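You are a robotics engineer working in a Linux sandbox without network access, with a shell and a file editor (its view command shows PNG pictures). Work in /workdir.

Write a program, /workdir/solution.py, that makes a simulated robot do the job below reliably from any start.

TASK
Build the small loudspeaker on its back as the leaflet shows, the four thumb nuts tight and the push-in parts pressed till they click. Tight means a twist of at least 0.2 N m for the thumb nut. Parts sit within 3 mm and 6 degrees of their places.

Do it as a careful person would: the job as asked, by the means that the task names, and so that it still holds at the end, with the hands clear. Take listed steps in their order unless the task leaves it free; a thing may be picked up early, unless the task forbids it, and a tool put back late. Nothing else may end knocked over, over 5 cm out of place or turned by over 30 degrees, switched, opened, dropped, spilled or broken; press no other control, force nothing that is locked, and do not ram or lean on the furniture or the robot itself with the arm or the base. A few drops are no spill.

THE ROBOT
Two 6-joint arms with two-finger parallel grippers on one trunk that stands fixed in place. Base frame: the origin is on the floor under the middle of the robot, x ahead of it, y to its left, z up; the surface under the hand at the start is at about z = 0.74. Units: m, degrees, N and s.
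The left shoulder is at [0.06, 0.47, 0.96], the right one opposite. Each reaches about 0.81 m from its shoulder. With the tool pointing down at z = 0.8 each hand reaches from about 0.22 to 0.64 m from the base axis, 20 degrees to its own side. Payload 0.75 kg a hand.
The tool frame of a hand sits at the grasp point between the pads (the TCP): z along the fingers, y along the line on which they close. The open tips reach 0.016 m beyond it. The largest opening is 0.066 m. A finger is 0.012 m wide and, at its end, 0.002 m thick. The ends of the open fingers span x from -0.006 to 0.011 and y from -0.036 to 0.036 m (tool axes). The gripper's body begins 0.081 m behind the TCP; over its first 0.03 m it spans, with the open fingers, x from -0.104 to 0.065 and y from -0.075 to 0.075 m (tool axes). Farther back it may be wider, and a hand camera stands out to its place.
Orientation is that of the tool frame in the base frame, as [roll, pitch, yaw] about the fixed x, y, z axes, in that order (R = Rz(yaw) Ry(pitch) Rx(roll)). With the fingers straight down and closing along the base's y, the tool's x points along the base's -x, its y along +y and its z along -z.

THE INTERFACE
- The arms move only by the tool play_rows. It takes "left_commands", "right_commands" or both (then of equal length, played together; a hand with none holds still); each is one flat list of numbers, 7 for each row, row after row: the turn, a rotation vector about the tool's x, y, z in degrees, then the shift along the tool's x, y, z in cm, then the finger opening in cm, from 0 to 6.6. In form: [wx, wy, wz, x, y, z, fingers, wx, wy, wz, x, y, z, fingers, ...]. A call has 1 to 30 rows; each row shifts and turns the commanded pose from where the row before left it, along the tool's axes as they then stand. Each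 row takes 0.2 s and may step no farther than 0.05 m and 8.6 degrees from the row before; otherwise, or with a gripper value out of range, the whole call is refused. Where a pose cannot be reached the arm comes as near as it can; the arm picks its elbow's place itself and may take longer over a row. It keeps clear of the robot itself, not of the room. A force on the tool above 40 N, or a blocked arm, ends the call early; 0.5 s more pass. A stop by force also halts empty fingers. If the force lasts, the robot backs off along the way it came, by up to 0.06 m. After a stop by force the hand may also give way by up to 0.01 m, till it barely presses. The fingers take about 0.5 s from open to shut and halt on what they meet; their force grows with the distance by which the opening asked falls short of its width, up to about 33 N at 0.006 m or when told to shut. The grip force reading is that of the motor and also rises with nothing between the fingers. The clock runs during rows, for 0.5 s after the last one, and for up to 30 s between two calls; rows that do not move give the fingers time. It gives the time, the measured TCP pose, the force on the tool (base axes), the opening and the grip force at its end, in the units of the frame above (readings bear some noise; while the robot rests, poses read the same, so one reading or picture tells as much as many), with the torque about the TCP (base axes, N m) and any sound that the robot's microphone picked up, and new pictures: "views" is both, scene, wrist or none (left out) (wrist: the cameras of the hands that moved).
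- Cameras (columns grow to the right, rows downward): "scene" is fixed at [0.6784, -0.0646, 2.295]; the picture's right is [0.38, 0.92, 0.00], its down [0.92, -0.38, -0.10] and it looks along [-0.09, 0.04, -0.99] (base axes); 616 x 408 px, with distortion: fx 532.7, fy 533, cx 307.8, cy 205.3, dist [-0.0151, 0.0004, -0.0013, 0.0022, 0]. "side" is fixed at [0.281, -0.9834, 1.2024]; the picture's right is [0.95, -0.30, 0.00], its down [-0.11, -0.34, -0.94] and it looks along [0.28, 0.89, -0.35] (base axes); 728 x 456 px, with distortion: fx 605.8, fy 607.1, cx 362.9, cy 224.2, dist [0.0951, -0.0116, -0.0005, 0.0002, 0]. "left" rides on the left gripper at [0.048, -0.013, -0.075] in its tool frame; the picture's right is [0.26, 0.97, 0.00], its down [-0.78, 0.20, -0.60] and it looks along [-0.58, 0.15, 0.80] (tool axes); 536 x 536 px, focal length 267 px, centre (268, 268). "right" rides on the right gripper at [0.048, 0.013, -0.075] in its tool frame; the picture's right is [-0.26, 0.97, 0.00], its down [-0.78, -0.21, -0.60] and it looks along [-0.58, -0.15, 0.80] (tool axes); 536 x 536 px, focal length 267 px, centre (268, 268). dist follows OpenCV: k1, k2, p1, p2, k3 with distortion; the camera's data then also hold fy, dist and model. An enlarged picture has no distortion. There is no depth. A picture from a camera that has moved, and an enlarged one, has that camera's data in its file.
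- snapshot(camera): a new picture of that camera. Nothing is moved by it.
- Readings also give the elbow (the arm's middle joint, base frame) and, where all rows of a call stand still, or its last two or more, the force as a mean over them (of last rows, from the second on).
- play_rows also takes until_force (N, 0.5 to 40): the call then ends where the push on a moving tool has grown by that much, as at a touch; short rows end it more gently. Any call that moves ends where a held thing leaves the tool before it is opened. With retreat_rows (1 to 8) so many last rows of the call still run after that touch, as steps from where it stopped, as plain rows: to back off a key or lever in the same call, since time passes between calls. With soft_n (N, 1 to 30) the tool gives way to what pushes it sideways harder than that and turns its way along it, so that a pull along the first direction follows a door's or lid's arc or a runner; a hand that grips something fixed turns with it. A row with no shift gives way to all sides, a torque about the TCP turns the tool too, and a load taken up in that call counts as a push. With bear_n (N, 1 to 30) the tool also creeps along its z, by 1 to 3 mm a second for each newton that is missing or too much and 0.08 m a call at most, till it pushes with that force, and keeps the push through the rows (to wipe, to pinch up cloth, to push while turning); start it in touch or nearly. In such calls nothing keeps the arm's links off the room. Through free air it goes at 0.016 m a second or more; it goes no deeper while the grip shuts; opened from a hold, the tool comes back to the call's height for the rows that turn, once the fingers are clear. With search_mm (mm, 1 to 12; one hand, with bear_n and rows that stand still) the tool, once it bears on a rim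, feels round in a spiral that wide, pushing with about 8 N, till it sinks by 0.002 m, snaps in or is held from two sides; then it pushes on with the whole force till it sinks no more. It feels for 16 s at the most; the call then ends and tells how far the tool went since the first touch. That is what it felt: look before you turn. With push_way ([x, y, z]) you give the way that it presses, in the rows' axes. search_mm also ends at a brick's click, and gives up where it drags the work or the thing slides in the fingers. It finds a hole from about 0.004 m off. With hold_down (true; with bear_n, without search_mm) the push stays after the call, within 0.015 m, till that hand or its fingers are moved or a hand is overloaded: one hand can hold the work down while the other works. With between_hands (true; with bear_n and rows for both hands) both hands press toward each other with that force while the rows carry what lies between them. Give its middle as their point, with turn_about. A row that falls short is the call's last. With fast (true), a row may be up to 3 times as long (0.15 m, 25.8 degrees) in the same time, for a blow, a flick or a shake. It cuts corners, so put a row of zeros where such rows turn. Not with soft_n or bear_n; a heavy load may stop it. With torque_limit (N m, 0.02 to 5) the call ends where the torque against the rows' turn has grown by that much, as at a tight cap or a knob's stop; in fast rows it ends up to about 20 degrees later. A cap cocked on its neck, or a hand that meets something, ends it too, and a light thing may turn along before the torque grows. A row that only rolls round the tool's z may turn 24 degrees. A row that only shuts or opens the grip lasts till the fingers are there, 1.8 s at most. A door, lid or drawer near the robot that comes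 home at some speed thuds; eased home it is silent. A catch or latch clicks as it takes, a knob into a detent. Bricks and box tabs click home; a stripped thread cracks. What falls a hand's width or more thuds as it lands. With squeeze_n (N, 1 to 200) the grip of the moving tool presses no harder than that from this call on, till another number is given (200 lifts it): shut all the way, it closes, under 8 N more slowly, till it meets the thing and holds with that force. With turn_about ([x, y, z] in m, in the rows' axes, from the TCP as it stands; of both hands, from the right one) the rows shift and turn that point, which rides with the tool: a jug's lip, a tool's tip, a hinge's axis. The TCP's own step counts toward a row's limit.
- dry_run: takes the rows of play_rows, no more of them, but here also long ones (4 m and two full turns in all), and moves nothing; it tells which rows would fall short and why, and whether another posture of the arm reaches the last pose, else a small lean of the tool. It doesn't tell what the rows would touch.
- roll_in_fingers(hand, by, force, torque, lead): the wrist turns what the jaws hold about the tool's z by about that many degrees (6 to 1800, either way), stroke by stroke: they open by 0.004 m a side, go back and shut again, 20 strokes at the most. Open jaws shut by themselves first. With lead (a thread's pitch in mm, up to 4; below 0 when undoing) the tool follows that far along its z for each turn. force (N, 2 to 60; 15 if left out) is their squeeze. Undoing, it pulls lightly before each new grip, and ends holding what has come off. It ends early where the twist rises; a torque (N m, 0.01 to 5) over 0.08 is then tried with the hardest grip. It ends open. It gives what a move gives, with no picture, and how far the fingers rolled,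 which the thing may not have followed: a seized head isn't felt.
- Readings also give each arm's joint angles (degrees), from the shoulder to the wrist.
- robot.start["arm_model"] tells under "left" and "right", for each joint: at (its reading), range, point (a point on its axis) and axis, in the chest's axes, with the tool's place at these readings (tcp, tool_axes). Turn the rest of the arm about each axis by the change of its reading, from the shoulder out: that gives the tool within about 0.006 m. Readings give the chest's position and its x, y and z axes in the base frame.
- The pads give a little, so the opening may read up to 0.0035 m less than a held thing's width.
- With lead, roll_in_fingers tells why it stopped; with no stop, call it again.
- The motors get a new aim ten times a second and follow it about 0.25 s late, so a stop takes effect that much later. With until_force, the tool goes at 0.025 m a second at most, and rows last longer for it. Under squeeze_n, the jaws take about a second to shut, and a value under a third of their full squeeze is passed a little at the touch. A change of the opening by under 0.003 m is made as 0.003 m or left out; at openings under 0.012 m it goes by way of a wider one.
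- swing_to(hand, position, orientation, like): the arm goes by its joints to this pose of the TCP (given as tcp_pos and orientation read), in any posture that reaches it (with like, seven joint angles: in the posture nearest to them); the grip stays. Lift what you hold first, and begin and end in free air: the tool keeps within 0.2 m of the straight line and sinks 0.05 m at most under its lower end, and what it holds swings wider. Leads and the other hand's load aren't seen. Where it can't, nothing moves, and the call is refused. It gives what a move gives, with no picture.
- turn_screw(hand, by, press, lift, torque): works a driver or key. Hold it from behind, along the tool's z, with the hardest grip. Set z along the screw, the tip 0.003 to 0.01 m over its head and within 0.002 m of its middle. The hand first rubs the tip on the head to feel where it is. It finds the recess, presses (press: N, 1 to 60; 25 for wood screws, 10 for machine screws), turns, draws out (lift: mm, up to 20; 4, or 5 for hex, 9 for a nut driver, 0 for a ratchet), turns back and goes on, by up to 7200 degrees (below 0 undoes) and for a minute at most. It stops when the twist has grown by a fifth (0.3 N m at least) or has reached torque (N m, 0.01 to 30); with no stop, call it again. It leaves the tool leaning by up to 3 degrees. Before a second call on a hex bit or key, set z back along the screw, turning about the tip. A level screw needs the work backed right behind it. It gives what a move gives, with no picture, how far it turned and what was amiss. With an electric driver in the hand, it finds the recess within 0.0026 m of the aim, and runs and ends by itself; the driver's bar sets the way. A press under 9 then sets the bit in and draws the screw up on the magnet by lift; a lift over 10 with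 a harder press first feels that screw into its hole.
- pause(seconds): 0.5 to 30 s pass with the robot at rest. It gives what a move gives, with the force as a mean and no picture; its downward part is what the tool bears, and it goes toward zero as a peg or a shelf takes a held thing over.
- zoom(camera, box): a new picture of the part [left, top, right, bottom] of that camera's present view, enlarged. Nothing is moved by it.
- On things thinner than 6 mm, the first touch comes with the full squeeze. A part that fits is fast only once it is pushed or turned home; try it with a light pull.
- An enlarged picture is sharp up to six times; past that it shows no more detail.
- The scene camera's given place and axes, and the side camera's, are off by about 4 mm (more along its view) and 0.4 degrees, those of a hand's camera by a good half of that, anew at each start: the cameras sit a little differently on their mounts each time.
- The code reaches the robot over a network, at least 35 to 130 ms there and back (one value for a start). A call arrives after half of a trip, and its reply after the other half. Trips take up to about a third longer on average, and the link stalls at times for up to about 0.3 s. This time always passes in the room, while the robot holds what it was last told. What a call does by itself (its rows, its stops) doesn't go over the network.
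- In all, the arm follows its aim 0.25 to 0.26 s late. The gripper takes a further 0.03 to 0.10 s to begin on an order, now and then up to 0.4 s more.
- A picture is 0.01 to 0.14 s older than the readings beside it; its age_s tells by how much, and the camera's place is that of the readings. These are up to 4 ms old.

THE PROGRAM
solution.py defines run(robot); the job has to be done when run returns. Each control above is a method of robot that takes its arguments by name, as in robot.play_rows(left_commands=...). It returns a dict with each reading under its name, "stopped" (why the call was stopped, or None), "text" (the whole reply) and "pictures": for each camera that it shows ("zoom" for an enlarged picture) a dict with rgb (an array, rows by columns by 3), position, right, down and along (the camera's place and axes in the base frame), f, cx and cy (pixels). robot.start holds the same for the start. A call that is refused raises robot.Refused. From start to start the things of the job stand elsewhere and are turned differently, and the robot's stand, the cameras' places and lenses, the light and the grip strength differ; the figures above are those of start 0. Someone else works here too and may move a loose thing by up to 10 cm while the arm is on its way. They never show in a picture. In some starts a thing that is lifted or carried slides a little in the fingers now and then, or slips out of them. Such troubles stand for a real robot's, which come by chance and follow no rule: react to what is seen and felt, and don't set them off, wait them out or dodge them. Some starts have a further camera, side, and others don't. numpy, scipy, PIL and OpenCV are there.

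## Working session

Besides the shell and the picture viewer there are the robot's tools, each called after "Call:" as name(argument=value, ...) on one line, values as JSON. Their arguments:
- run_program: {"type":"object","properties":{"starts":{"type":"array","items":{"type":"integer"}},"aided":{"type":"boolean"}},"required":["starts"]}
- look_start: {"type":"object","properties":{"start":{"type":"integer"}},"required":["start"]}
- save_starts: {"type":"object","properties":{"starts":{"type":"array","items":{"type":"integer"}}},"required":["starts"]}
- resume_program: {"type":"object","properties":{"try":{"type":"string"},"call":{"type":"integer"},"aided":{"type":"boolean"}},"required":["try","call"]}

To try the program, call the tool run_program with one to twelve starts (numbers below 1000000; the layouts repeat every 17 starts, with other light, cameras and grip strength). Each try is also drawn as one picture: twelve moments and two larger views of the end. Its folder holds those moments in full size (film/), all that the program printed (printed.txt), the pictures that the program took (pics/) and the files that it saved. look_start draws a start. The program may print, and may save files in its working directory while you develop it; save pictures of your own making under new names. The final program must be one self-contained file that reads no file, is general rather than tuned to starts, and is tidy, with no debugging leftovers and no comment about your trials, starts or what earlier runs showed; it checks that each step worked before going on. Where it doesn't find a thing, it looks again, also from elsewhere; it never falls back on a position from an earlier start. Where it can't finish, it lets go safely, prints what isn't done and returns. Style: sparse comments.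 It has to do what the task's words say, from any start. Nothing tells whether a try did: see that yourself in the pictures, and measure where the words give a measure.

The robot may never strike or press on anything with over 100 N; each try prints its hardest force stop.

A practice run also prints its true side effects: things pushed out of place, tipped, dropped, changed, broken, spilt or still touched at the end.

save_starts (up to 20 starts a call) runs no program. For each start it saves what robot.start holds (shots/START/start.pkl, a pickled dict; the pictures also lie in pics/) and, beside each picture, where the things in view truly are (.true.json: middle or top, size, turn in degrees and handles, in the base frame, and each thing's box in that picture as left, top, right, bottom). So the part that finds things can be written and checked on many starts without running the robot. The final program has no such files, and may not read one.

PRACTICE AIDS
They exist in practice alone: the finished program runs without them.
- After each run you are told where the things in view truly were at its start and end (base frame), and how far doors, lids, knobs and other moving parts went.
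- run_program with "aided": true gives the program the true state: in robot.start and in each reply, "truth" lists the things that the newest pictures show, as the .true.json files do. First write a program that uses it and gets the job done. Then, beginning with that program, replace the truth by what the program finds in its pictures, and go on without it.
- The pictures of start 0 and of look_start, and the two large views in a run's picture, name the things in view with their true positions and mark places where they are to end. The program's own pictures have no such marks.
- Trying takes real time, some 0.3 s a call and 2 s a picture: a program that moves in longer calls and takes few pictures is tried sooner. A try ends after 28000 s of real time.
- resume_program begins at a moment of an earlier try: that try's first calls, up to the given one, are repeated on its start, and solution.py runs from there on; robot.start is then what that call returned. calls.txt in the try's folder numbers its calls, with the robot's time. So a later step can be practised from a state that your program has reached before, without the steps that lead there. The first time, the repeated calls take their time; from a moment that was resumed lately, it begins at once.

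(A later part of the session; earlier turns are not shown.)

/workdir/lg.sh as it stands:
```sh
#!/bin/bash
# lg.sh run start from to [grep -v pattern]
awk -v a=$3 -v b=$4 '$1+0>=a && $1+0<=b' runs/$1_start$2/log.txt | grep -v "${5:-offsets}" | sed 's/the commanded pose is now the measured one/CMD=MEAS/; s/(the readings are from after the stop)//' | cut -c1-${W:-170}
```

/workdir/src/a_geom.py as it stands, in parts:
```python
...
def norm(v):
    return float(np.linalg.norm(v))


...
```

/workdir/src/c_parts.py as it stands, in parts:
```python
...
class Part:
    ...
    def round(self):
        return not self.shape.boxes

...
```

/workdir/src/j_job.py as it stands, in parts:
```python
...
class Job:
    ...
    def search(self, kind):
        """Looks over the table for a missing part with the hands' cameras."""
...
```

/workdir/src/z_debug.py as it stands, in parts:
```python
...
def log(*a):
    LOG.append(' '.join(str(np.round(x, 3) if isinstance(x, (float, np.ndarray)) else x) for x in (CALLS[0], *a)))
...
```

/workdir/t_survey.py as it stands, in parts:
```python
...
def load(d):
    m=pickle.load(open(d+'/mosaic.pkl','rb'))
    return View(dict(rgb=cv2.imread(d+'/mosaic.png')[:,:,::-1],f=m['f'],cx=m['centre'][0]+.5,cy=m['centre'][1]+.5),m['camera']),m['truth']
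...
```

View /workdir/runs/033_start86/survey_197.png

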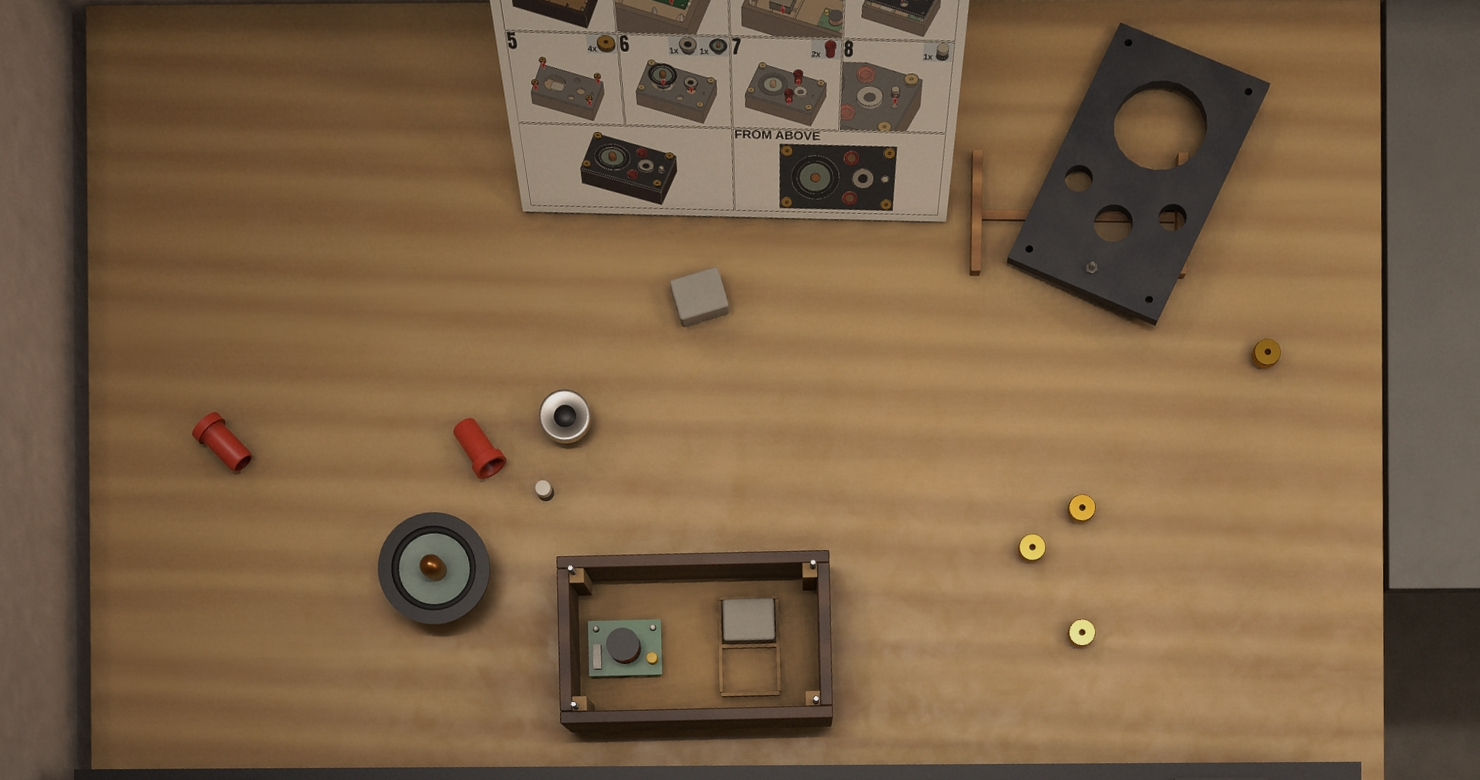

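```bash
cd /workdir; grep -h "found woofer\|RELAY woo\|INSTALL woo" runs/033_start94/log.txt | head; W=220 ./lg.sh 033 94 444 462 "offsets\|cand\|found"
```

```text
32 found woofer [0.607 0.043 0.74 ] [-0.001 -0.     1.   ] 1.35
45 found woofer [0.607 0.043 0.74 ] [-0.001 -0.     1.   ] 1.34
445 RELAY woofer left tilt -47.0 pen 0.0 [0.607 0.043 0.74 ] [0.5   0.205 0.74 ] [-0.  0.  1.]
464 found woofer [0.614 0.037 0.74 ] [-0.001 -0.     1.   ] 1.33
464 RELAY woofer left tilt -47.0 pen 0.0 [0.614 0.037 0.74 ] [0.5   0.205 0.74 ] [-0.  0.  1.]
444 call l 910.6 [301.   69.  864.6] 65.4 [-0.8, 1.5, -7.8] -0.01 -34.0
444 rise [0.3 0.3 0.1] [0.1 -0.0 -0.1]
445 fit 210 baffle q 0.9 n 337 [0.2 0.2 0.2] [0.0 -0.0 0.0]
445 fit 211 tweeter q 0.75 n 167 [-0.2 -0.6 -1.8] [0.6 -0.5 0.0]
445 SEATED tweeter 0.754 [-0.5 -0.9 -1.8] [0.6 -0.5 0.0] ['snap']
445 TRUTH tweeter [0.301, 0.069, 0.818] 150.0 0 [0.802, 0.834]
445 TRUTH cabinet [0.3, 0.012, 0.785] 89.0 0 [0.74, 0.831]
445 CHECKPOINT woofer
445 RELAY woofer left tilt -47.0 pen 0.0 [0.607 0.043 0.74 ] [0.5   0.205 0.74 ] [-0.  0.  1.]
446 call l 912.9 [301.6  68.7 866.3] 41.5 [-0.4, 2.5, -6.2] 0.05 -34.0
447 call l 914.2 [301.1  69.5 886.6] 41.5 [-1.3, 0.3, -7.3] -0.02 -34.0
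447 rise [-0.4 0.8 -0.6] [0.1 0.1 -0.1]
448 call l 915.8 [600.   49.5 879.6] 41.5 [-14.5, 10.6, 2.2] -0.14 -21.3
449 call l 918.0 [606.2  49.2 840.8] 41.5 [3.9, -2.6, 4.2] -0.13 -26.1
449 descend miss [0.5 1.6 -2.0] [0.2 0.1 0.0] lead [-0.1 -0.4  0.1 -0.3 -0.3 -0. ]
450 fit 212 woofer q 0.89 n 455 [-1.8 -0.3 0.0] [0.1 -0.2 0.0]
451 call l 920.7 [603.   47.4 799.6] 41.5 [-0.1, 0.0, 4.7] -0.18 -30.5
451 descend miss [-0.8 0.2 -1.2] [-0.0 0.2 0.2] lead [-0.1 -0.4 -0.1 -0.3 -0.3  0.2]
452 call l 921.8 [603.   47.4 799.4] 21.4 [-8.1, 4.0, 5.5] -0.02 -30.6
452 GRIP woofer gap 21.4 width 21.6
453 call l 926.2 [601.5  46.5 801.5] 21.4 [4.2, -2.7, -1.0] -0.16 -29.3 stops so far: 1 stopped in row 20 (left hand): the arm was blocked; CMD=MEAS
453 TROUBLE the left arm was stopped ['  File "solution.py", line 1591, in lift', '    arm.rise(0.03)', '    ~~~~~~~~^^^^^^', '  File "solution.py", line 730, in rise', '    self.play((self.aim(here, self.RISING), 0.03),
454 call l 930.2 [607.2  44.9 809.6] 21.4 [2.9, -0.7, -4.0] 0.17 -28.0 stops so far: 2, the hardest at 40 N stopped in row 17 (left hand): the force on the tool passed its limit at 40 N ; CMD=MEAS
454 TROUBLE the left arm was stopped ['  File "solution.py", line 1648, in clear_hands', '    arm.rise(0.03)', '    ~~~~~~~~^^^^^^', '  File "solution.py", line 730, in rise', '    self.play((self.aim(here, self.RISING),
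455 call l 934.4 [610.2  42.9 816.6] 21.4 [6.7, -3.8, -1.5] -0.16 -27.4 stops so far: 3, the hardest at 40 N stopped in row 18 (left hand): the arm was blocked; CMD=MEAS
455 TROUBLE the left arm was stopped ['  File "solution.py", line 1648, in clear_hands', '    arm.rise(0.03)', '    ~~~~~~~~^^^^^^', '  File "solution.py", line 730, in rise', '    self.play((self.aim(here, self.RISING),
456 call l 935.5 [610.9  44.2 816.4] 41.2 [-6.7, 4.8, -0.8] 0.06 -25.6 stops so far: 3, the hardest at 40 N
457 call l 936.9 [615.1  42.1 880.8] 41.2 [-1.0, 1.1, -6.9] 0.11 -20.9 stops so far: 3, the hardest at 40 N
457 rise [4.2 -2.1 27.6] [-1.4 -1.9 0.4]
458 call l 938.9 [ 60.7 176.3 982.7] 41.2 [1.2, -10.8, 0.2] 0.01 -2.3 stops so far: 3, the hardest at 40 N
```

```bash
cd /workdir; for d in runs/033_*; do echo "== $d"; grep -h "not where it was" $d/log.txt | cut -c1-60; done
```

```text
== runs/033_start100
== runs/033_start101
== runs/033_start85
100 TROUBLE the board is not where it was ['  File "solution
== runs/033_start86
128 TROUBLE the block is not where it was ['  File "solution
== runs/033_start87
237 TROUBLE the baffle is not where it was ['  File "solutio
== runs/033_start88
592 TROUBLE the knob is not where it was ['  File "solution.
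== runs/033_start89
== runs/033_start90
329 TROUBLE the baffle is not where it was ['  File "solutio
342 TROUBLE the baffle is not where it was ['  File "solutio
== runs/033_start94
36 TROUBLE the block is not where it was ['  File "solution.
== runs/033_start96
431 TROUBLE the cabinet is not where it was ['    ~~~~~~~~~~
== runs/033_start98
169 TROUBLE the baffle is not where it was ['  File "solutio
== runs/033_start99
157 TROUBLE the baffle is not where it was ['  File "solutio
```

```bash
cd /workdir; cat > t38.py <<'E'
import glob,re,numpy as np,sys
SH={'l':np.array([60,470]),'r':np.array([60,-470])}
for d in sorted(glob.glob('runs/0[23]*_start*')):
    try: L=open(d+'/log.txt').read().splitlines()
    except: continue
    for i,l in enumerate(L):
        if 'GRIP '+sys.argv[1] in l:
            c=L[i-1]; m=re.search(r'call (\w) \S+ \[\s*(\S+)\s+(\S+)\s+([^\]]+)\]',c); s=m[1]; p=np.array([float(m[k]) for k in (2,3,4)])
            r=np.linalg.norm(p[:2]-SH[s])
            if r<float(sys.argv[2]): continue
            tilt=[x for x in L[max(0,i-25):i] if 'RELAY' in x or 'INSTALL' in x][-1:]
            out=[]
            for x in L[i+1:i+12]:
                m=re.search(r'call (\w) \S+ \[\s*(\S+)\s+(\S+)\s+([^\]]+)\]',x)
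                if m:
                    q=np.array([float(m[k]) for k in (2,3,4)]); out.append('r%.0f z%+.0f%s'%(np.linalg.norm(q[:2]-SH[s]),q[2]-p[2],' STOP' if 'stopped in' in x else ''))
            print(d[5:],l.split()[0],'r%.0f'%r,re.findall(r'tilt \S+',tilt[0]) if tilt else '',out[:5])
E
python3 t38.py woofer 590; echo; python3 t38.py baffle 640
```

```text
030_start80 495 r602 ['tilt -20.0'] ['r609 z+50', 'r519 z+47', 'r525 z+25', 'r526 z+0', 'r526 z+0']
033_start94 452 r688 ['tilt -47.0'] ['r687 z+2 STOP', 'r693 z+10 STOP', 'r697 z+17 STOP', 'r696 z+17', 'r701 z+81']
033_start94 470 r696 ['tilt -47.0'] ['r697 z+3 STOP', 'r702 z+11 STOP', 'r706 z+20 STOP', 'r706 z+20', 'r710 z+84']
033_start98 530 r621 ['tilt -28.0'] ['r629 z+55', 'r505 z+50', 'r511 z+26', 'r512 z-0', 'r512 z-0']

021_start40 189 r654 ['tilt 35.0'] ['r644 z+18', 'r642 z+25', 'r643 z+30', 'r645 z+37', 'r503 z+30']
021_start45 215 r672 ['tilt -35.0'] ['r662 z+5', 'r658 z+10', 'r655 z+14', 'r657 z+29', 'r656 z+26 STOP']
024_start62 100 r694 ['tilt -35.0'] ['r691 z+5 STOP', 'r691 z+9 STOP', 'r689 z+7 STOP', 'r687 z+10 STOP', 'r688 z+11 STOP']
030_start68 373 r641 ['tilt 20.0'] ['r603 z+1', 'r606 z+43', 'r624 z+55', 'r630 z+16', 'r631 z-2']
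033_start96 221 r663 ['tilt -35.0'] ['r670 z+47', 'r673 z+88', 'r419 z+58']
```

```bash
cd /workdir; W=260 ./lg.sh 033 94 464 480 "offsets\|cand\|found\|TROUBLE"; grep -n "^453\|^ *453" runs/033_start94/calls.txt | cut -c1-900
```

```text
464 fit 213 baffle q 0.94 n 396 [-0.1 -1.3 0.9] [0.1 -0.1 0.0]
464 RELAY woofer left tilt -47.0 pen 0.0 [0.614 0.037 0.74 ] [0.5   0.205 0.74 ] [-0.  0.  1.]
465 call l 947.2 [ 59.8 178.8 982.8] 41.2 [-0.1, -7.5, -0.8] -0.04 -2.1 stops so far: 3, the hardest at 40 N
466 call l 949.3 [607.   44.3 855.2] 41.2 [-16.2, 10.5, 1.9] -0.12 -21.8 stops so far: 3, the hardest at 40 N
467 call l 951.8 [613.3  41.9 842.5] 41.2 [5.4, -2.9, 4.8] -0.13 -24.8 stops so far: 3, the hardest at 40 N
467 descend miss [0.7 0.1 -0.3] [-0.1 -0.1 -0.1] lead [-0.1 -0.4 -0.   0.1 -0.2 -0.3]
468 fit 214 woofer q 0.91 n 446 [-0.7 1.5 0.2] [0.1 -0.2 0.0]
469 call l 954.4 [611.2  43.4 802.7] 41.2 [4.3, -2.1, 4.2] -0.14 -29.3 stops so far: 3, the hardest at 40 N
469 descend miss [-0.6 0.2 1.8] [-0.1 -0.0 -0.1] lead [-0.2 -0.2 -0.3  0.5 -0.1 -0.7]
470 call l 955.5 [610.4  43.4 801.3] 21.4 [-0.6, -0.8, 5.6] -0.16 -29.5 stops so far: 3, the hardest at 40 N
470 GRIP woofer gap 21.4 width 21.6
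471 call l 960.0 [611.1  42.7 804.7] 21.4 [1.9, -1.2, -0.6] -0.03 -28.2 stops so far: 4, the hardest at 40 N stopped in row 20 (left hand): the force on the tool passed its limit at 40 N ; CMD=MEAS
472 call l 964.3 [615.3  40.4 812.4] 21.4 [4.2, -3.7, -1.2] 0.04 -28.5 stops so far: 5, the hardest at 40 N stopped in row 19 (left hand): the arm was blocked; CMD=MEAS
473 call l 968.7 [619.1  38.6 820.8] 21.4 [1.9, -0.8, -2.4] 0.06 -27.3 stops so far: 6, the hardest at 40 N stopped in row 19 (left hand): the arm was blocked; CMD=MEAS
473 CHECKPOINT end
474 call l 969.7 [618.8  37.9 821. ] 41.2 [0.4, -1.5, 0.4] -0.11 -28.0 stops so far: 6, the hardest at 40 N
475 call l 971.2 [621.5  36.  885.6] 41.2 [-2.1, 1.3, -7.3] 0.1 -24.4 stops so far: 6, the hardest at 40 N
475 rise [2.7 -1.9 29.7] [-1.7 -1.9 0.2]
476 call l 973.2 [ 60.5 176.3 983.1] 41.2 [0.6, -12.4, 0.9] 0.01 -2.2 stops so far: 6, the hardest at 40 N
453:453 934.4 s play_rows
```

```bash
cd /workdir; cat > t39.py <<'E'
import glob,re,numpy as np,json
SH=np.array([[.06,.47],[.06,-.47]])
rad=lambda p:np.linalg.norm(SH-p[:2],axis=1).min()
for d in sorted(glob.glob('runs/0[123]*_start*')):
    try: L=open(d+'/log.txt').read().splitlines()
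    except: continue
    for i,l in enumerate(L):
        m=re.search(r'TROUBLE the (\w+) is not where',l)
        if m and m[1]!='cabinet':
            k=m[1]
            num=lambda x:np.array(re.search(r'\[([^\]]+)\]',x)[1].split(),float)
            b=[x for x in L[:i] if f'RELAY {k}' in x or f'INSTALL {k}' in x]
            if not b: continue
            b=num(b[-1]); a=[num(x) for x in L[i:i+150] if f'found {k}' in x][:4]
            if not a: continue
            a=min(a,key=lambda a:np.linalg.norm(a-b))
            print(d[5:],l.split()[0],k,b[:2],a[:2],'moved %.0f'%(1000*np.linalg.norm((a-b)[:2])),'r %.3f -> %.3f'%(rad(b),rad(a)))
R=[]
for n in range(17):
    T={}
    for f in glob.glob(f'shots/{n}/pics/*scene.true.json')+glob.glob(f'shots/{n}/*scene.true.json'):
        j=json.load(open(f)); j=j if isinstance(j,list) else j.get('things',j)
        print(n,[(t['name'][-6:],t['centre'][:2],round(rad(np.array(t['centre'])),3)) for t in j if rad(np.array(t['centre']))>0.66 and 'leaf' not in t['name']])
E
python3 t39.py
```

```text
021_start36 48 nut [ 0.517 -0.049] [ 0.583 -0.093] moved 79 r 0.621 -> 0.645
021_start37 151 block [0.484 0.47 ] [0.484 0.533] moved 63 r 0.424 -> 0.429
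021_start39 201 block [0.606 0.446] [0.554 0.46 ] moved 54 r 0.547 -> 0.494
021_start40 205 baffle [ 0.553 -0.427] [ 0.553 -0.429] moved 2 r 0.495 -> 0.495
021_start43 272 baffle [0.511 0.039] [0.494 0.029] moved 20 r 0.624 -> 0.619
024_start51 137 baffle [ 0.528 -0.212] [ 0.526 -0.211] moved 2 r 0.534 -> 0.533
024_start52 42 woofer [0.361 0.125] [0.334 0.064] moved 67 r 0.458 -> 0.490
024_start53 98 baffle [ 0.688 -0.296] [ 0.709 -0.245] moved 55 r 0.652 -> 0.687
024_start55 38 board [0.491 0.153] [0.581 0.159] moved 90 r 0.535 -> 0.607
024_start60 83 board [0.57  0.258] [0.641 0.201] moved 91 r 0.552 -> 0.640
024_start60 216 baffle [ 0.524 -0.38 ] [ 0.525 -0.381] moved 1 r 0.473 -> 0.473
024_start62 85 baffle [ 0.726 -0.361] [ 0.788 -0.433] moved 95 r 0.675 -> 0.729
024_start66 141 baffle [ 0.399 -0.269] [ 0.392 -0.258] moved 13 r 0.394 -> 0.394
030_start68 44 tweeter [0.52  0.148] [0.442 0.178] moved 84 r 0.562 -> 0.481
030_start70 278 baffle [ 0.534 -0.288] [ 0.537 -0.288] moved 3 r 0.508 -> 0.511
030_start73 77 nut [ 0.285 -0.072] [ 0.28  -0.018] moved 54 r 0.457 -> 0.503
030_start73 484 baffle [ 0.641 -0.396] [ 0.64  -0.396] moved 1 r 0.586 -> 0.585
033_start85 100 board [0.719 0.246] [0.629 0.253] moved 90 r 0.696 -> 0.609
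033_start86 128 block [0.561 0.01 ] [0.647 0.019] moved 86 r 0.680 -> 0.740
033_start87 237 baffle [ 0.524 -0.289] [ 0.524 -0.289] moved 0 r 0.498 -> 0.498
033_start88 592 knob [ 0.341 -0.132] [ 0.388 -0.171] moved 61 r 0.440 -> 0.444
033_start90 329 baffle [ 0.641 -0.395] [ 0.641 -0.395] moved 0 r 0.586 -> 0.586
033_start90 342 baffle [ 0.641 -0.395] [ 0.641 -0.395] moved 0 r 0.586 -> 0.586
033_start94 36 block [0.395 0.106] [0.476 0.121] moved 82 r 0.495 -> 0.543
033_start98 169 baffle [ 0.541 -0.397] [ 0.541 -0.395] moved 2 r 0.487 -> 0.487
033_start99 157 baffle [ 0.556 -0.352] [ 0.535 -0.375] moved 31 r 0.510 -> 0.484
0 [('abinet', [0.601, -0.062], np.float64(0.678)), (' board', [0.714, 0.238], np.float64(0.694))]
1 [(' block', [0.647, -0.074], np.float64(0.708)), (' block', [0.563, 0.009], np.float64(0.682)), ('baffle', [0.765, -0.413], np.float64(0.707)), (' board', [0.662, 0.113], np.float64(0.7)), ('e rest', [0.729, -0.357], np.float64(0.678))]
2 [(' board', [0.762, 0.533], np.float64(0.705)), ('l knob', [0.685, 0.154], np.float64(0.7))]
3 [('s vent', [0.774, 0.46], np.float64(0.714))]
4 [('weeter', [0.748, 0.288], np.float64(0.712))]
5 []
6 [('mb nut', [0.645, -0.157], np.float64(0.663))]
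7 [('abinet', [0.55, 0.016], np.float64(0.668)), ('l knob', [0.648, -0.137], np.float64(0.676))]
8 [('l knob', [0.58, -0.031], np.float64(0.681))]
9 [('woofer', [0.606, 0.043], np.float64(0.693)), ('s vent', [0.734, 0.394], np.float64(0.678)), ('l knob', [0.614, -0.103], np.float64(0.665))]
10 [(' block', [0.716, 0.369], np.float64(0.664)), ('weeter', [0.774, 0.449], np.float64(0.714))]
11 [(' block', [0.717, 0.387], np.float64(0.662)), ('baffle', [0.729, -0.353], np.float64(0.679)), (' board', [0.648, 0.135], np.float64(0.677)), ('mb nut', [0.637, -0.094], np.float64(0.689))]
12 [('mb nut', [0.647, -0.16], np.float64(0.664)), ('s vent', [0.642, 0.049], np.float64(0.718)), ('l knob', [0.643, -0.061], np.float64(0.712))]
13 [(' board', [0.62, -0.029], np.float64(0.713))]
14 [('mb nut', [0.669, -0.143], np.float64(0.691)), ('s vent', [0.719, 0.346], np.float64(0.671))]
15 [('baffle', [0.762, -0.404], np.float64(0.705)), ('s vent', [0.729, 0.44], np.float64(0.67))]
16 [('abinet', [0.561, 0.004], np.float64(0.684)), (' block', [0.724, 0.32], np.float64(0.681)), (' board', [0.645, 0.157], np.float64(0.663))]
```

```bash
cd /workdir; cat crop.py; cat src/d_view.py; for s in "87 237" "90 329" "90 342" "98 169" "99 157"; do set -- $s; W=150 ./lg.sh 033 $1 $(($2-1)) $2 "offsets\|TROUBLE"; done
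```

```text
"""crop.py rundir cols size call[:raw] ...: crops round the fitted non-anchor part, raw beside overlay"""
exec(open('/workdir/dev.py').read())
log_fit=lambda *a:None
def getfit(d,c,k=0):
    F=[f for f in pickle.load(open(d+'/fits.pkl','rb')) if f['call']==c][k]
    fn=[f for f in glob.glob(d+'/pics/*.json') if 'true' not in f and (lambda j:np.allclose(j['position'],F['key'][0]) and j['age_s']==F['key'][1] and j['cx']==F['key'][2])(json.load(open(f)))][-1][:-4]+'png'
    v=View(loadpic(fn),F['camera'])
    if F['gap'] is not None: v.fingers=[(fingers_shape(F['gap']),F['tool'])]
    return v,F
if __name__=='__main__':
    d=sys.argv[1]; ims=[]; size=int(sys.argv[3])
    for a in sys.argv[4:]:
        c,k=(a+':0').split(':')[:2]; v,F=getfit(d,int(c),int(k)); sh=SHAPES[F['kind']]
        uv=np.clip(v.project(apply(F["pose"],CLOUDS[F["kind"]]))[0],0,v.size); c0=(uv.min(0)+uv.max(0))/2; w=min(np.ptp(uv,axis=0).max()*.7,268); s=size/2/w
        im=cv2.warpAffine((255*(v.rgb[:,:,::-1]/255)**.7).astype(np.uint8),np.array([[s,0,size/2-s*c0[0]],[0,s,size/2-s*c0[1]]]),(size,size),flags=cv2.INTER_CUBIC); ims.append(im.copy())
        P,nn,st=v.edges(sh,F['pose'],[(SHAPES[k],T) for k,T in F['others']]); u=v.project(apply(F['pose'],P))[0]; pl,di=v.candidates(u,nn,st,3,.7); ok=((np.abs(pl)<1.2)*di).max(1)>.2
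        for p,o in zip((u-c0)*s+size/2,ok): cv2.circle(im,tuple(int(x) for x in p*16),20,(0,255,0) if o else (255,0,255),-1,cv2.LINE_AA,4)
        ims.append(im)
    sheet(ims,int(sys.argv[2]))

# ---------------------------------------------------------------- seeing

class View:
    """A picture with the pose of its camera (x right, y down, z along)."""

    def __init__(self, picture, camera=None):
        self.rgb = picture["rgb"].astype(np.float32)
        self.f, self.centre = float(picture["f"]), np.array([picture["cx"], picture["cy"]]) - 0.5
        self.size = np.array(self.rgb.shape[1::-1])
        self.camera = camera_pose(picture) if camera is None else camera
        self.arm, self.fingers = None, []
        self.key = picture.get('position'), picture.get('age_s'), picture['cx']  #D

    def project(self, X):
        q = (np.asarray(X) - self.camera[:3, 3]) @ self.camera[:3, :3]
        return q[..., :2] / np.maximum(q[..., 2:], 1e-3) * self.f + self.centre, q[..., 2]

    def rays(self, uv):
        return np.c_[(uv - self.centre) / self.f, np.ones(len(uv))] @ self.camera[:3, :3].T

    def on_plane(self, uv, z):
        rays = self.rays(np.reshape(uv, (-1, 2)))
        return self.camera[:3, 3] + rays * (z - self.camera[2, 3]) / np.minimum(rays[:, 2:], -1e-3)

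    def inside(self, uv, margin=3):
        return ((uv > margin) & (uv < self.size - 1 - margin)).all(-1)

    def render(self, uv, bodies):
        """Depth, expected colour and index of the body (-1: none) seen at these pixels."""
        rays = self.rays(uv)
        depth, colour, owner = np.full(len(uv), np.inf), np.tile(np.float64(WOOD), (len(uv), 1)), np.full(len(uv), -1)
        for k, (shape, T) in enumerate(bodies):
            d, c, n = shape.cast(apply(inv(T), self.camera[:3, 3]), rays @ T[:3, :3])
            hit = d < depth
            depth[hit], owner[hit] = d[hit], k
            colour[hit] = c[hit] * (0.6 + 0.4 * np.clip(n[hit] @ T[2, :3], 0, 1))[:, None]
        depth[(owner < 0) & (self.on_plane(uv, TABLE)[:, 0] < STAND[0])] = 0  # edges against the stand don't count
        return depth, colour, owner

    def edges(self, shape, T, others=(), pitch=4.0):
        """The visible edges of a shape: points in its frame, normals in the picture, expected colour steps."""
        eye = apply(inv(T), self.camera[:3, 3])
        P, tangent = shape.outline(eye, lambda p: pitch * norm(p - eye) / self.f)
        uv, z = self.project(apply(T, P))
        along = self.project(apply(T, P + 1e-4 * tangent))[0] - uv
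        keep = self.inside(uv) & (z > 0.02) & (np.linalg.norm(along, axis=1) * z / self.f > 2e-5)
        P, uv, z, normal = P[keep], uv[keep], z[keep], unit(along[keep])[:, ::-1] * (1, -1)
        probes = np.vstack([uv + k * normal for k in (-0.15, 0.15, -1.2, 1.2)])
        depth, colour, owner = (a.reshape(4, len(P), *a.shape[1:])
                                for a in self.render(probes, [(shape, T), *others, *self.fingers]))
        slack = np.maximum(1.5 * MM, 2.5 * z / self.f)
        close, far = colour[1] - colour[0], colour[3] - colour[2]
        strength = np.linalg.norm(far, axis=1) / np.linalg.norm(colour[2] + colour[3], axis=1) * 2
        keep = ((depth[:2].min(0) > z - slack) & (owner[:2] == 0).any(0) & (strength > 0.15)
                & ((owner[2:] <= 0) | (depth[2:] > z - slack)).all(0) & ((close * far).sum(1) > 0.3 * (far * far).sum(1)))
        # Foam and bright metal may be darker or lighter than anything but black, the baffle than anything but wood.
        known = (colour[2:].max(2).min(0) < 60) | all(shape is not SHAPES[kind] for kind in ("block", "nut", "tweeter"))
        known &= (colour[2:].max((0, 2)) > 100) | (shape is not SHAPES["baffle"])
        return P[keep], normal[keep], (unit(far) * known[:, None])[keep]

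    def response(self, uv, normal, step, reach, blur):
        """How well the picture matches the expected colour steps, along each normal."""
        s = np.arange(-reach - 1.0, reach + 1.1, 0.5)
        image = cv2.GaussianBlur(self.rgb, (0, 0), blur)
        profile = 0
        for side in (-1.2, 0, 1.2):
            at = (uv + side * normal[:, ::-1] * (1, -1))[:, None] + s[:, None] * normal[:, None]
            profile = profile + cv2.remap(image, at.astype(np.float32), None, cv2.INTER_LINEAR,
                                          borderMode=cv2.BORDER_REPLICATE) / 3
        change = profile[:, 4:] - profile[:, :-4]
        size = np.linalg.norm(change, axis=2)
        agree = np.where(step.any(1)[:, None], np.einsum("nsc,nc->ns", change, step) / (size + 1e-6), 0.7)
        mean = unit(profile[:, 4:] + profile[:, :-4])
        hue = np.linalg.norm(change - mean * (change * mean).sum(2, keepdims=True), axis=2)
        return s[2:-2], size * np.clip(agree + 0.1, 0, 1) + hue, np.linalg.norm(profile[:, 2:-2], axis=2)

    def candidates(self, uv, normal, step, reach, blur):
        """For each edge point the few best places along its normal, and how distinct they are (0 to 1)."""
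        s, score, bright = self.response(uv, normal, step, reach, blur)
        a, b, c = score[:, :-2], score[:, 1:-1], score[:, 2:]
        peak = np.where((b >= a) & (b > c), b / (bright[:, 1:-1] * 0.06 + 6) * max(1, blur), 0)
        rows, best = np.arange(len(uv))[:, None], np.argsort(-peak, axis=1)[:, :4]
        fine = 0.25 * (a - c) / np.minimum(a - 2 * b + c, -1e-6)
        peak = peak[rows, best]
        return (s[1:-1] + np.clip(fine, -0.25, 0.25))[rows, best], np.clip(peak - 0.45, 0, None) / (peak + 0.3)

    def jacobian(self, X, origin, normal):
        """Change of the edges' places along their normals with a nudge of the body."""
        q = (X - self.camera[:3, 3]) @ self.camera[:3, :3]
        g = (np.c_[normal, -(normal * q[:, :2]).sum(1) / q[:, 2]] * self.f / q[:, 2:]) @ self.camera[:3, :3].T
        return np.c_[g, np.cross(X - origin, g)]

    def coarse(self, shape, T, others, reach):
        """Slides a shape across the picture, by up to reach pixels, to where its edges match best."""
        P, normal, step = self.edges(shape, T, others)
        if len(P) < 8:
            return T, 0.0
        pick = np.linspace(0, len(P) - 1, min(len(P), 150)).astype(int)
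        (uv, z), normal, step = self.project(apply(T, P[pick])), normal[pick], step[pick]
        grid = float(np.clip(np.ptp(uv, axis=0).max() / 45, 1, 4))
        image = cv2.GaussianBlur(self.rgb, (0, 0), 0.8 * grid)
        scale = (np.linalg.norm(image, axis=2, keepdims=True) * 0.06 + 6) / grid * 4
        gx, gy = (cv2.Sobel(image, -1, dx, 1 - dx) / scale for dx in (1, 0))
        s = np.arange(-(reach // grid), reach // grid + 1) * grid
        shifts = np.stack(np.meshgrid(s, s), -1).reshape(-1, 2)
        shifts = shifts[np.linalg.norm(shifts, axis=1) <= reach]
        at = (uv[None] + shifts[:, None]).astype(np.float32)
        known = step.any(1)
        step = np.where(known[:, None], step, (0.8, 0.5, 0.2))
        ax, ay = ((cv2.remap(g, at, None, cv2.INTER_LINEAR) * step).sum(2) for g in (gx, gy))
        across = ax * normal[:, 0] + ay * normal[:, 1]
        across = np.where(known, across, np.abs(across))
        score = (np.clip(across, 0, None) ** 3 / (np.hypot(ax, ay) ** 3 + 0.8 * np.hypot(ax, ay) ** 2 + 0.05)).mean(1)
        k = np.argmax(score * (1 - 0.15 * (shifts ** 2).sum(1) / reach ** 2))
        return shifted(T, self.camera[:3, :2] @ shifts[k] * np.median(z) / self.f), float(score[k])

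    def fit(self, shape, prior, cov, others=(), start=None, reach=8):
        """Fits a shape's edges to the picture, given a prior pose and its covariance."""
        T = prior if start is None else start
        firm = np.linalg.inv(cov)
        for reach in [r for r in (16, 8, 4) if r <= reach] + [2.5, 2]:
            P, normal, step = self.edges(shape, T, others)
            if len(P) < 8:
                return Fit(prior, np.zeros((6, 6)), 0.0, 0)
            seen = self.project(apply(T, P))[0]
            places, distinct = self.candidates(seen, normal, step, int(reach + 1), max(0.7, reach / 8))
            for width in np.geomspace(reach * 0.7, max(reach * 0.25, 0.7), 5):
                X = apply(T, P)
                miss = places - ((self.project(X)[0] - seen) * normal).sum(1)[:, None]
                vote = distinct / (1 + (miss / width) ** 2) ** 2
                rows, k = np.arange(len(P)), vote.argmax(1)
                miss, J = miss[rows, k], self.jacobian(X, T[:3, 3], normal)
                weight = vote[rows, k] / (width ** 2 + len(P) / 150)
                info = (J.T * weight) @ J
                T = nudged(T, np.linalg.solve(info + firm, J.T @ (weight * miss) - firm @ offset(T, prior)))
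        good = np.clip(2.5 * distinct, 0, 1) * (np.abs(places - (places[rows, k] - miss)[:, None]) < 1.2)
        return Fit(T, info, float(good.max(1).mean()), len(P))

    def find(self, shape, prior, cov, others=(), least=0.6):
        """Like fit, but searches as widely as the covariance asks."""
        reach = 3 * np.sqrt(np.linalg.eigvalsh(cov[:3, :3])[-1]) * self.f / norm(prior[:3, 3] - self.camera[:3, 3])
        fit = self.fit(shape, prior, cov, others) if reach < 12 else Fit(prior, None, 0.0, 0)
        if fit.quality < max(least, 0.8):
            twist, size = min(np.sqrt(cov[5, 5]), 15 * DEG), np.abs(shape.boxes)[:, :6].max() if shape.boxes else 0.03
            steps = int(twist * max(size, 0.06) / 0.0035 + 0.6) if shape.boxes or prior[2, 2] < 0.9 else 0
            starts = [self.coarse(shape, nudged(prior, np.r_[0, 0, 0, 0, 0, a]), others, np.clip(reach, 15, 90))
                      for a in np.linspace(-2 * twist, 2 * twist, 2 * steps + 1) * (steps > 0)]
            for start, _ in sorted(starts, key=lambda s: -s[1])[:2]:
                fit = max(fit, self.fit(shape, prior, cov, others, start), key=lambda f: f.quality)
        log_fit(self, shape, prior, fit, others)  #D
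        return fit


class Fit:
    def __init__(self, T, info, quality, count):
        self.pose, self.info, self.quality, self.count = T, info, quality, count


def camera_pose(picture):
    axes = np.array([picture["right"], picture["down"], picture["along"]], float).T
    return pose(picture["position"], Rotation.from_matrix(axes).as_matrix())

236 call r 352.9 [ 503.8 -297.3  793.9] 60.1 [0.9, 1.1, 3.6] -0.07 -96.6
236 descend miss [-3.0 1.0 -4.0] [0.2 0.7 -0.1] lead [-0.  -0.1  0.2 -0.3 -0.4  0.1]
237 fit 93 baffle q 0.42 n 490 [-1.6 3.1 5.1] [3.6 0.8 1.8]
328 call r 486.6 [ 658.2 -403.1  801.8] 60.1 [-1.2, -0.1, 4.1] 0.04 101.1
328 descend miss [-1.2 -0.8 -3.6] [-0.2 0.2 -0.2] lead [-0.2 -0.1 -0.5 -0.1  0.1 -0.1]
329 fit 161 baffle q 0.46 n 486 [-5.6 0.1 3.0] [-1.5 -0.5 0.1]
341 call r 507.1 [ 660.5 -403.7  804.7] 60.1 [6.5, 0.3, 4.4] 0.01 101.0
341 descend miss [0.9 -1.4 -0.8] [0.1 -0.0 -0.1] lead [-0.  -0.4  0.  -0.2 -0.1 -0.1]
342 fit 163 baffle q 0.45 n 484 [-5.1 0.1 2.2] [-2.7 -1.0 -0.1]
168 call r 249.5 [ 555.9 -390.9  793.1] 60.4 [3.2, 0.8, 4.5] -0.08 86.5
168 descend miss [-0.8 0.9 -3.5] [0.1 0.4 -0.4] lead [-0.1 -0.3  0.2 -0.  -0.3 -0.2]
169 fit 75 baffle q 0.49 n 471 [0.5 0.9 8.0] [0.6 -2.8 -0.6]
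156 call r 214.8 [ 566.1 -353.9  807.4] 60.4 [2.6, 1.5, 4.8] -0.04 -90.7
156 descend miss [0.3 0.1 0.2] [-0.1 -0.0 -0.1] lead [-0.1 -0.3 -0.  -0.1 -0.1 -0.3]
157 fit 67 baffle q 0.31 n 348 [-13.4 -10.7 -9.0] [-0.1 0.6 -0.1]
```

```bash
cd /workdir; python3 crop.py runs/033_start87 2 500 237 && cp /tmp/m.png /tmp/a1.png; python3 crop.py runs/033_start90 2 500 329 && cp /tmp/m.png /tmp/a2.png; python3 crop.py runs/033_start98 2 500 169 && cp /tmp/m.png /tmp/a3.png; python3 -c "
import cv2,numpy as np
cv2.imwrite('/tmp/m.png',np.vstack([cv2.imread(f'/tmp/a{k}.png') for k in (1,2,3)]))"
```

```text
(no output)
```

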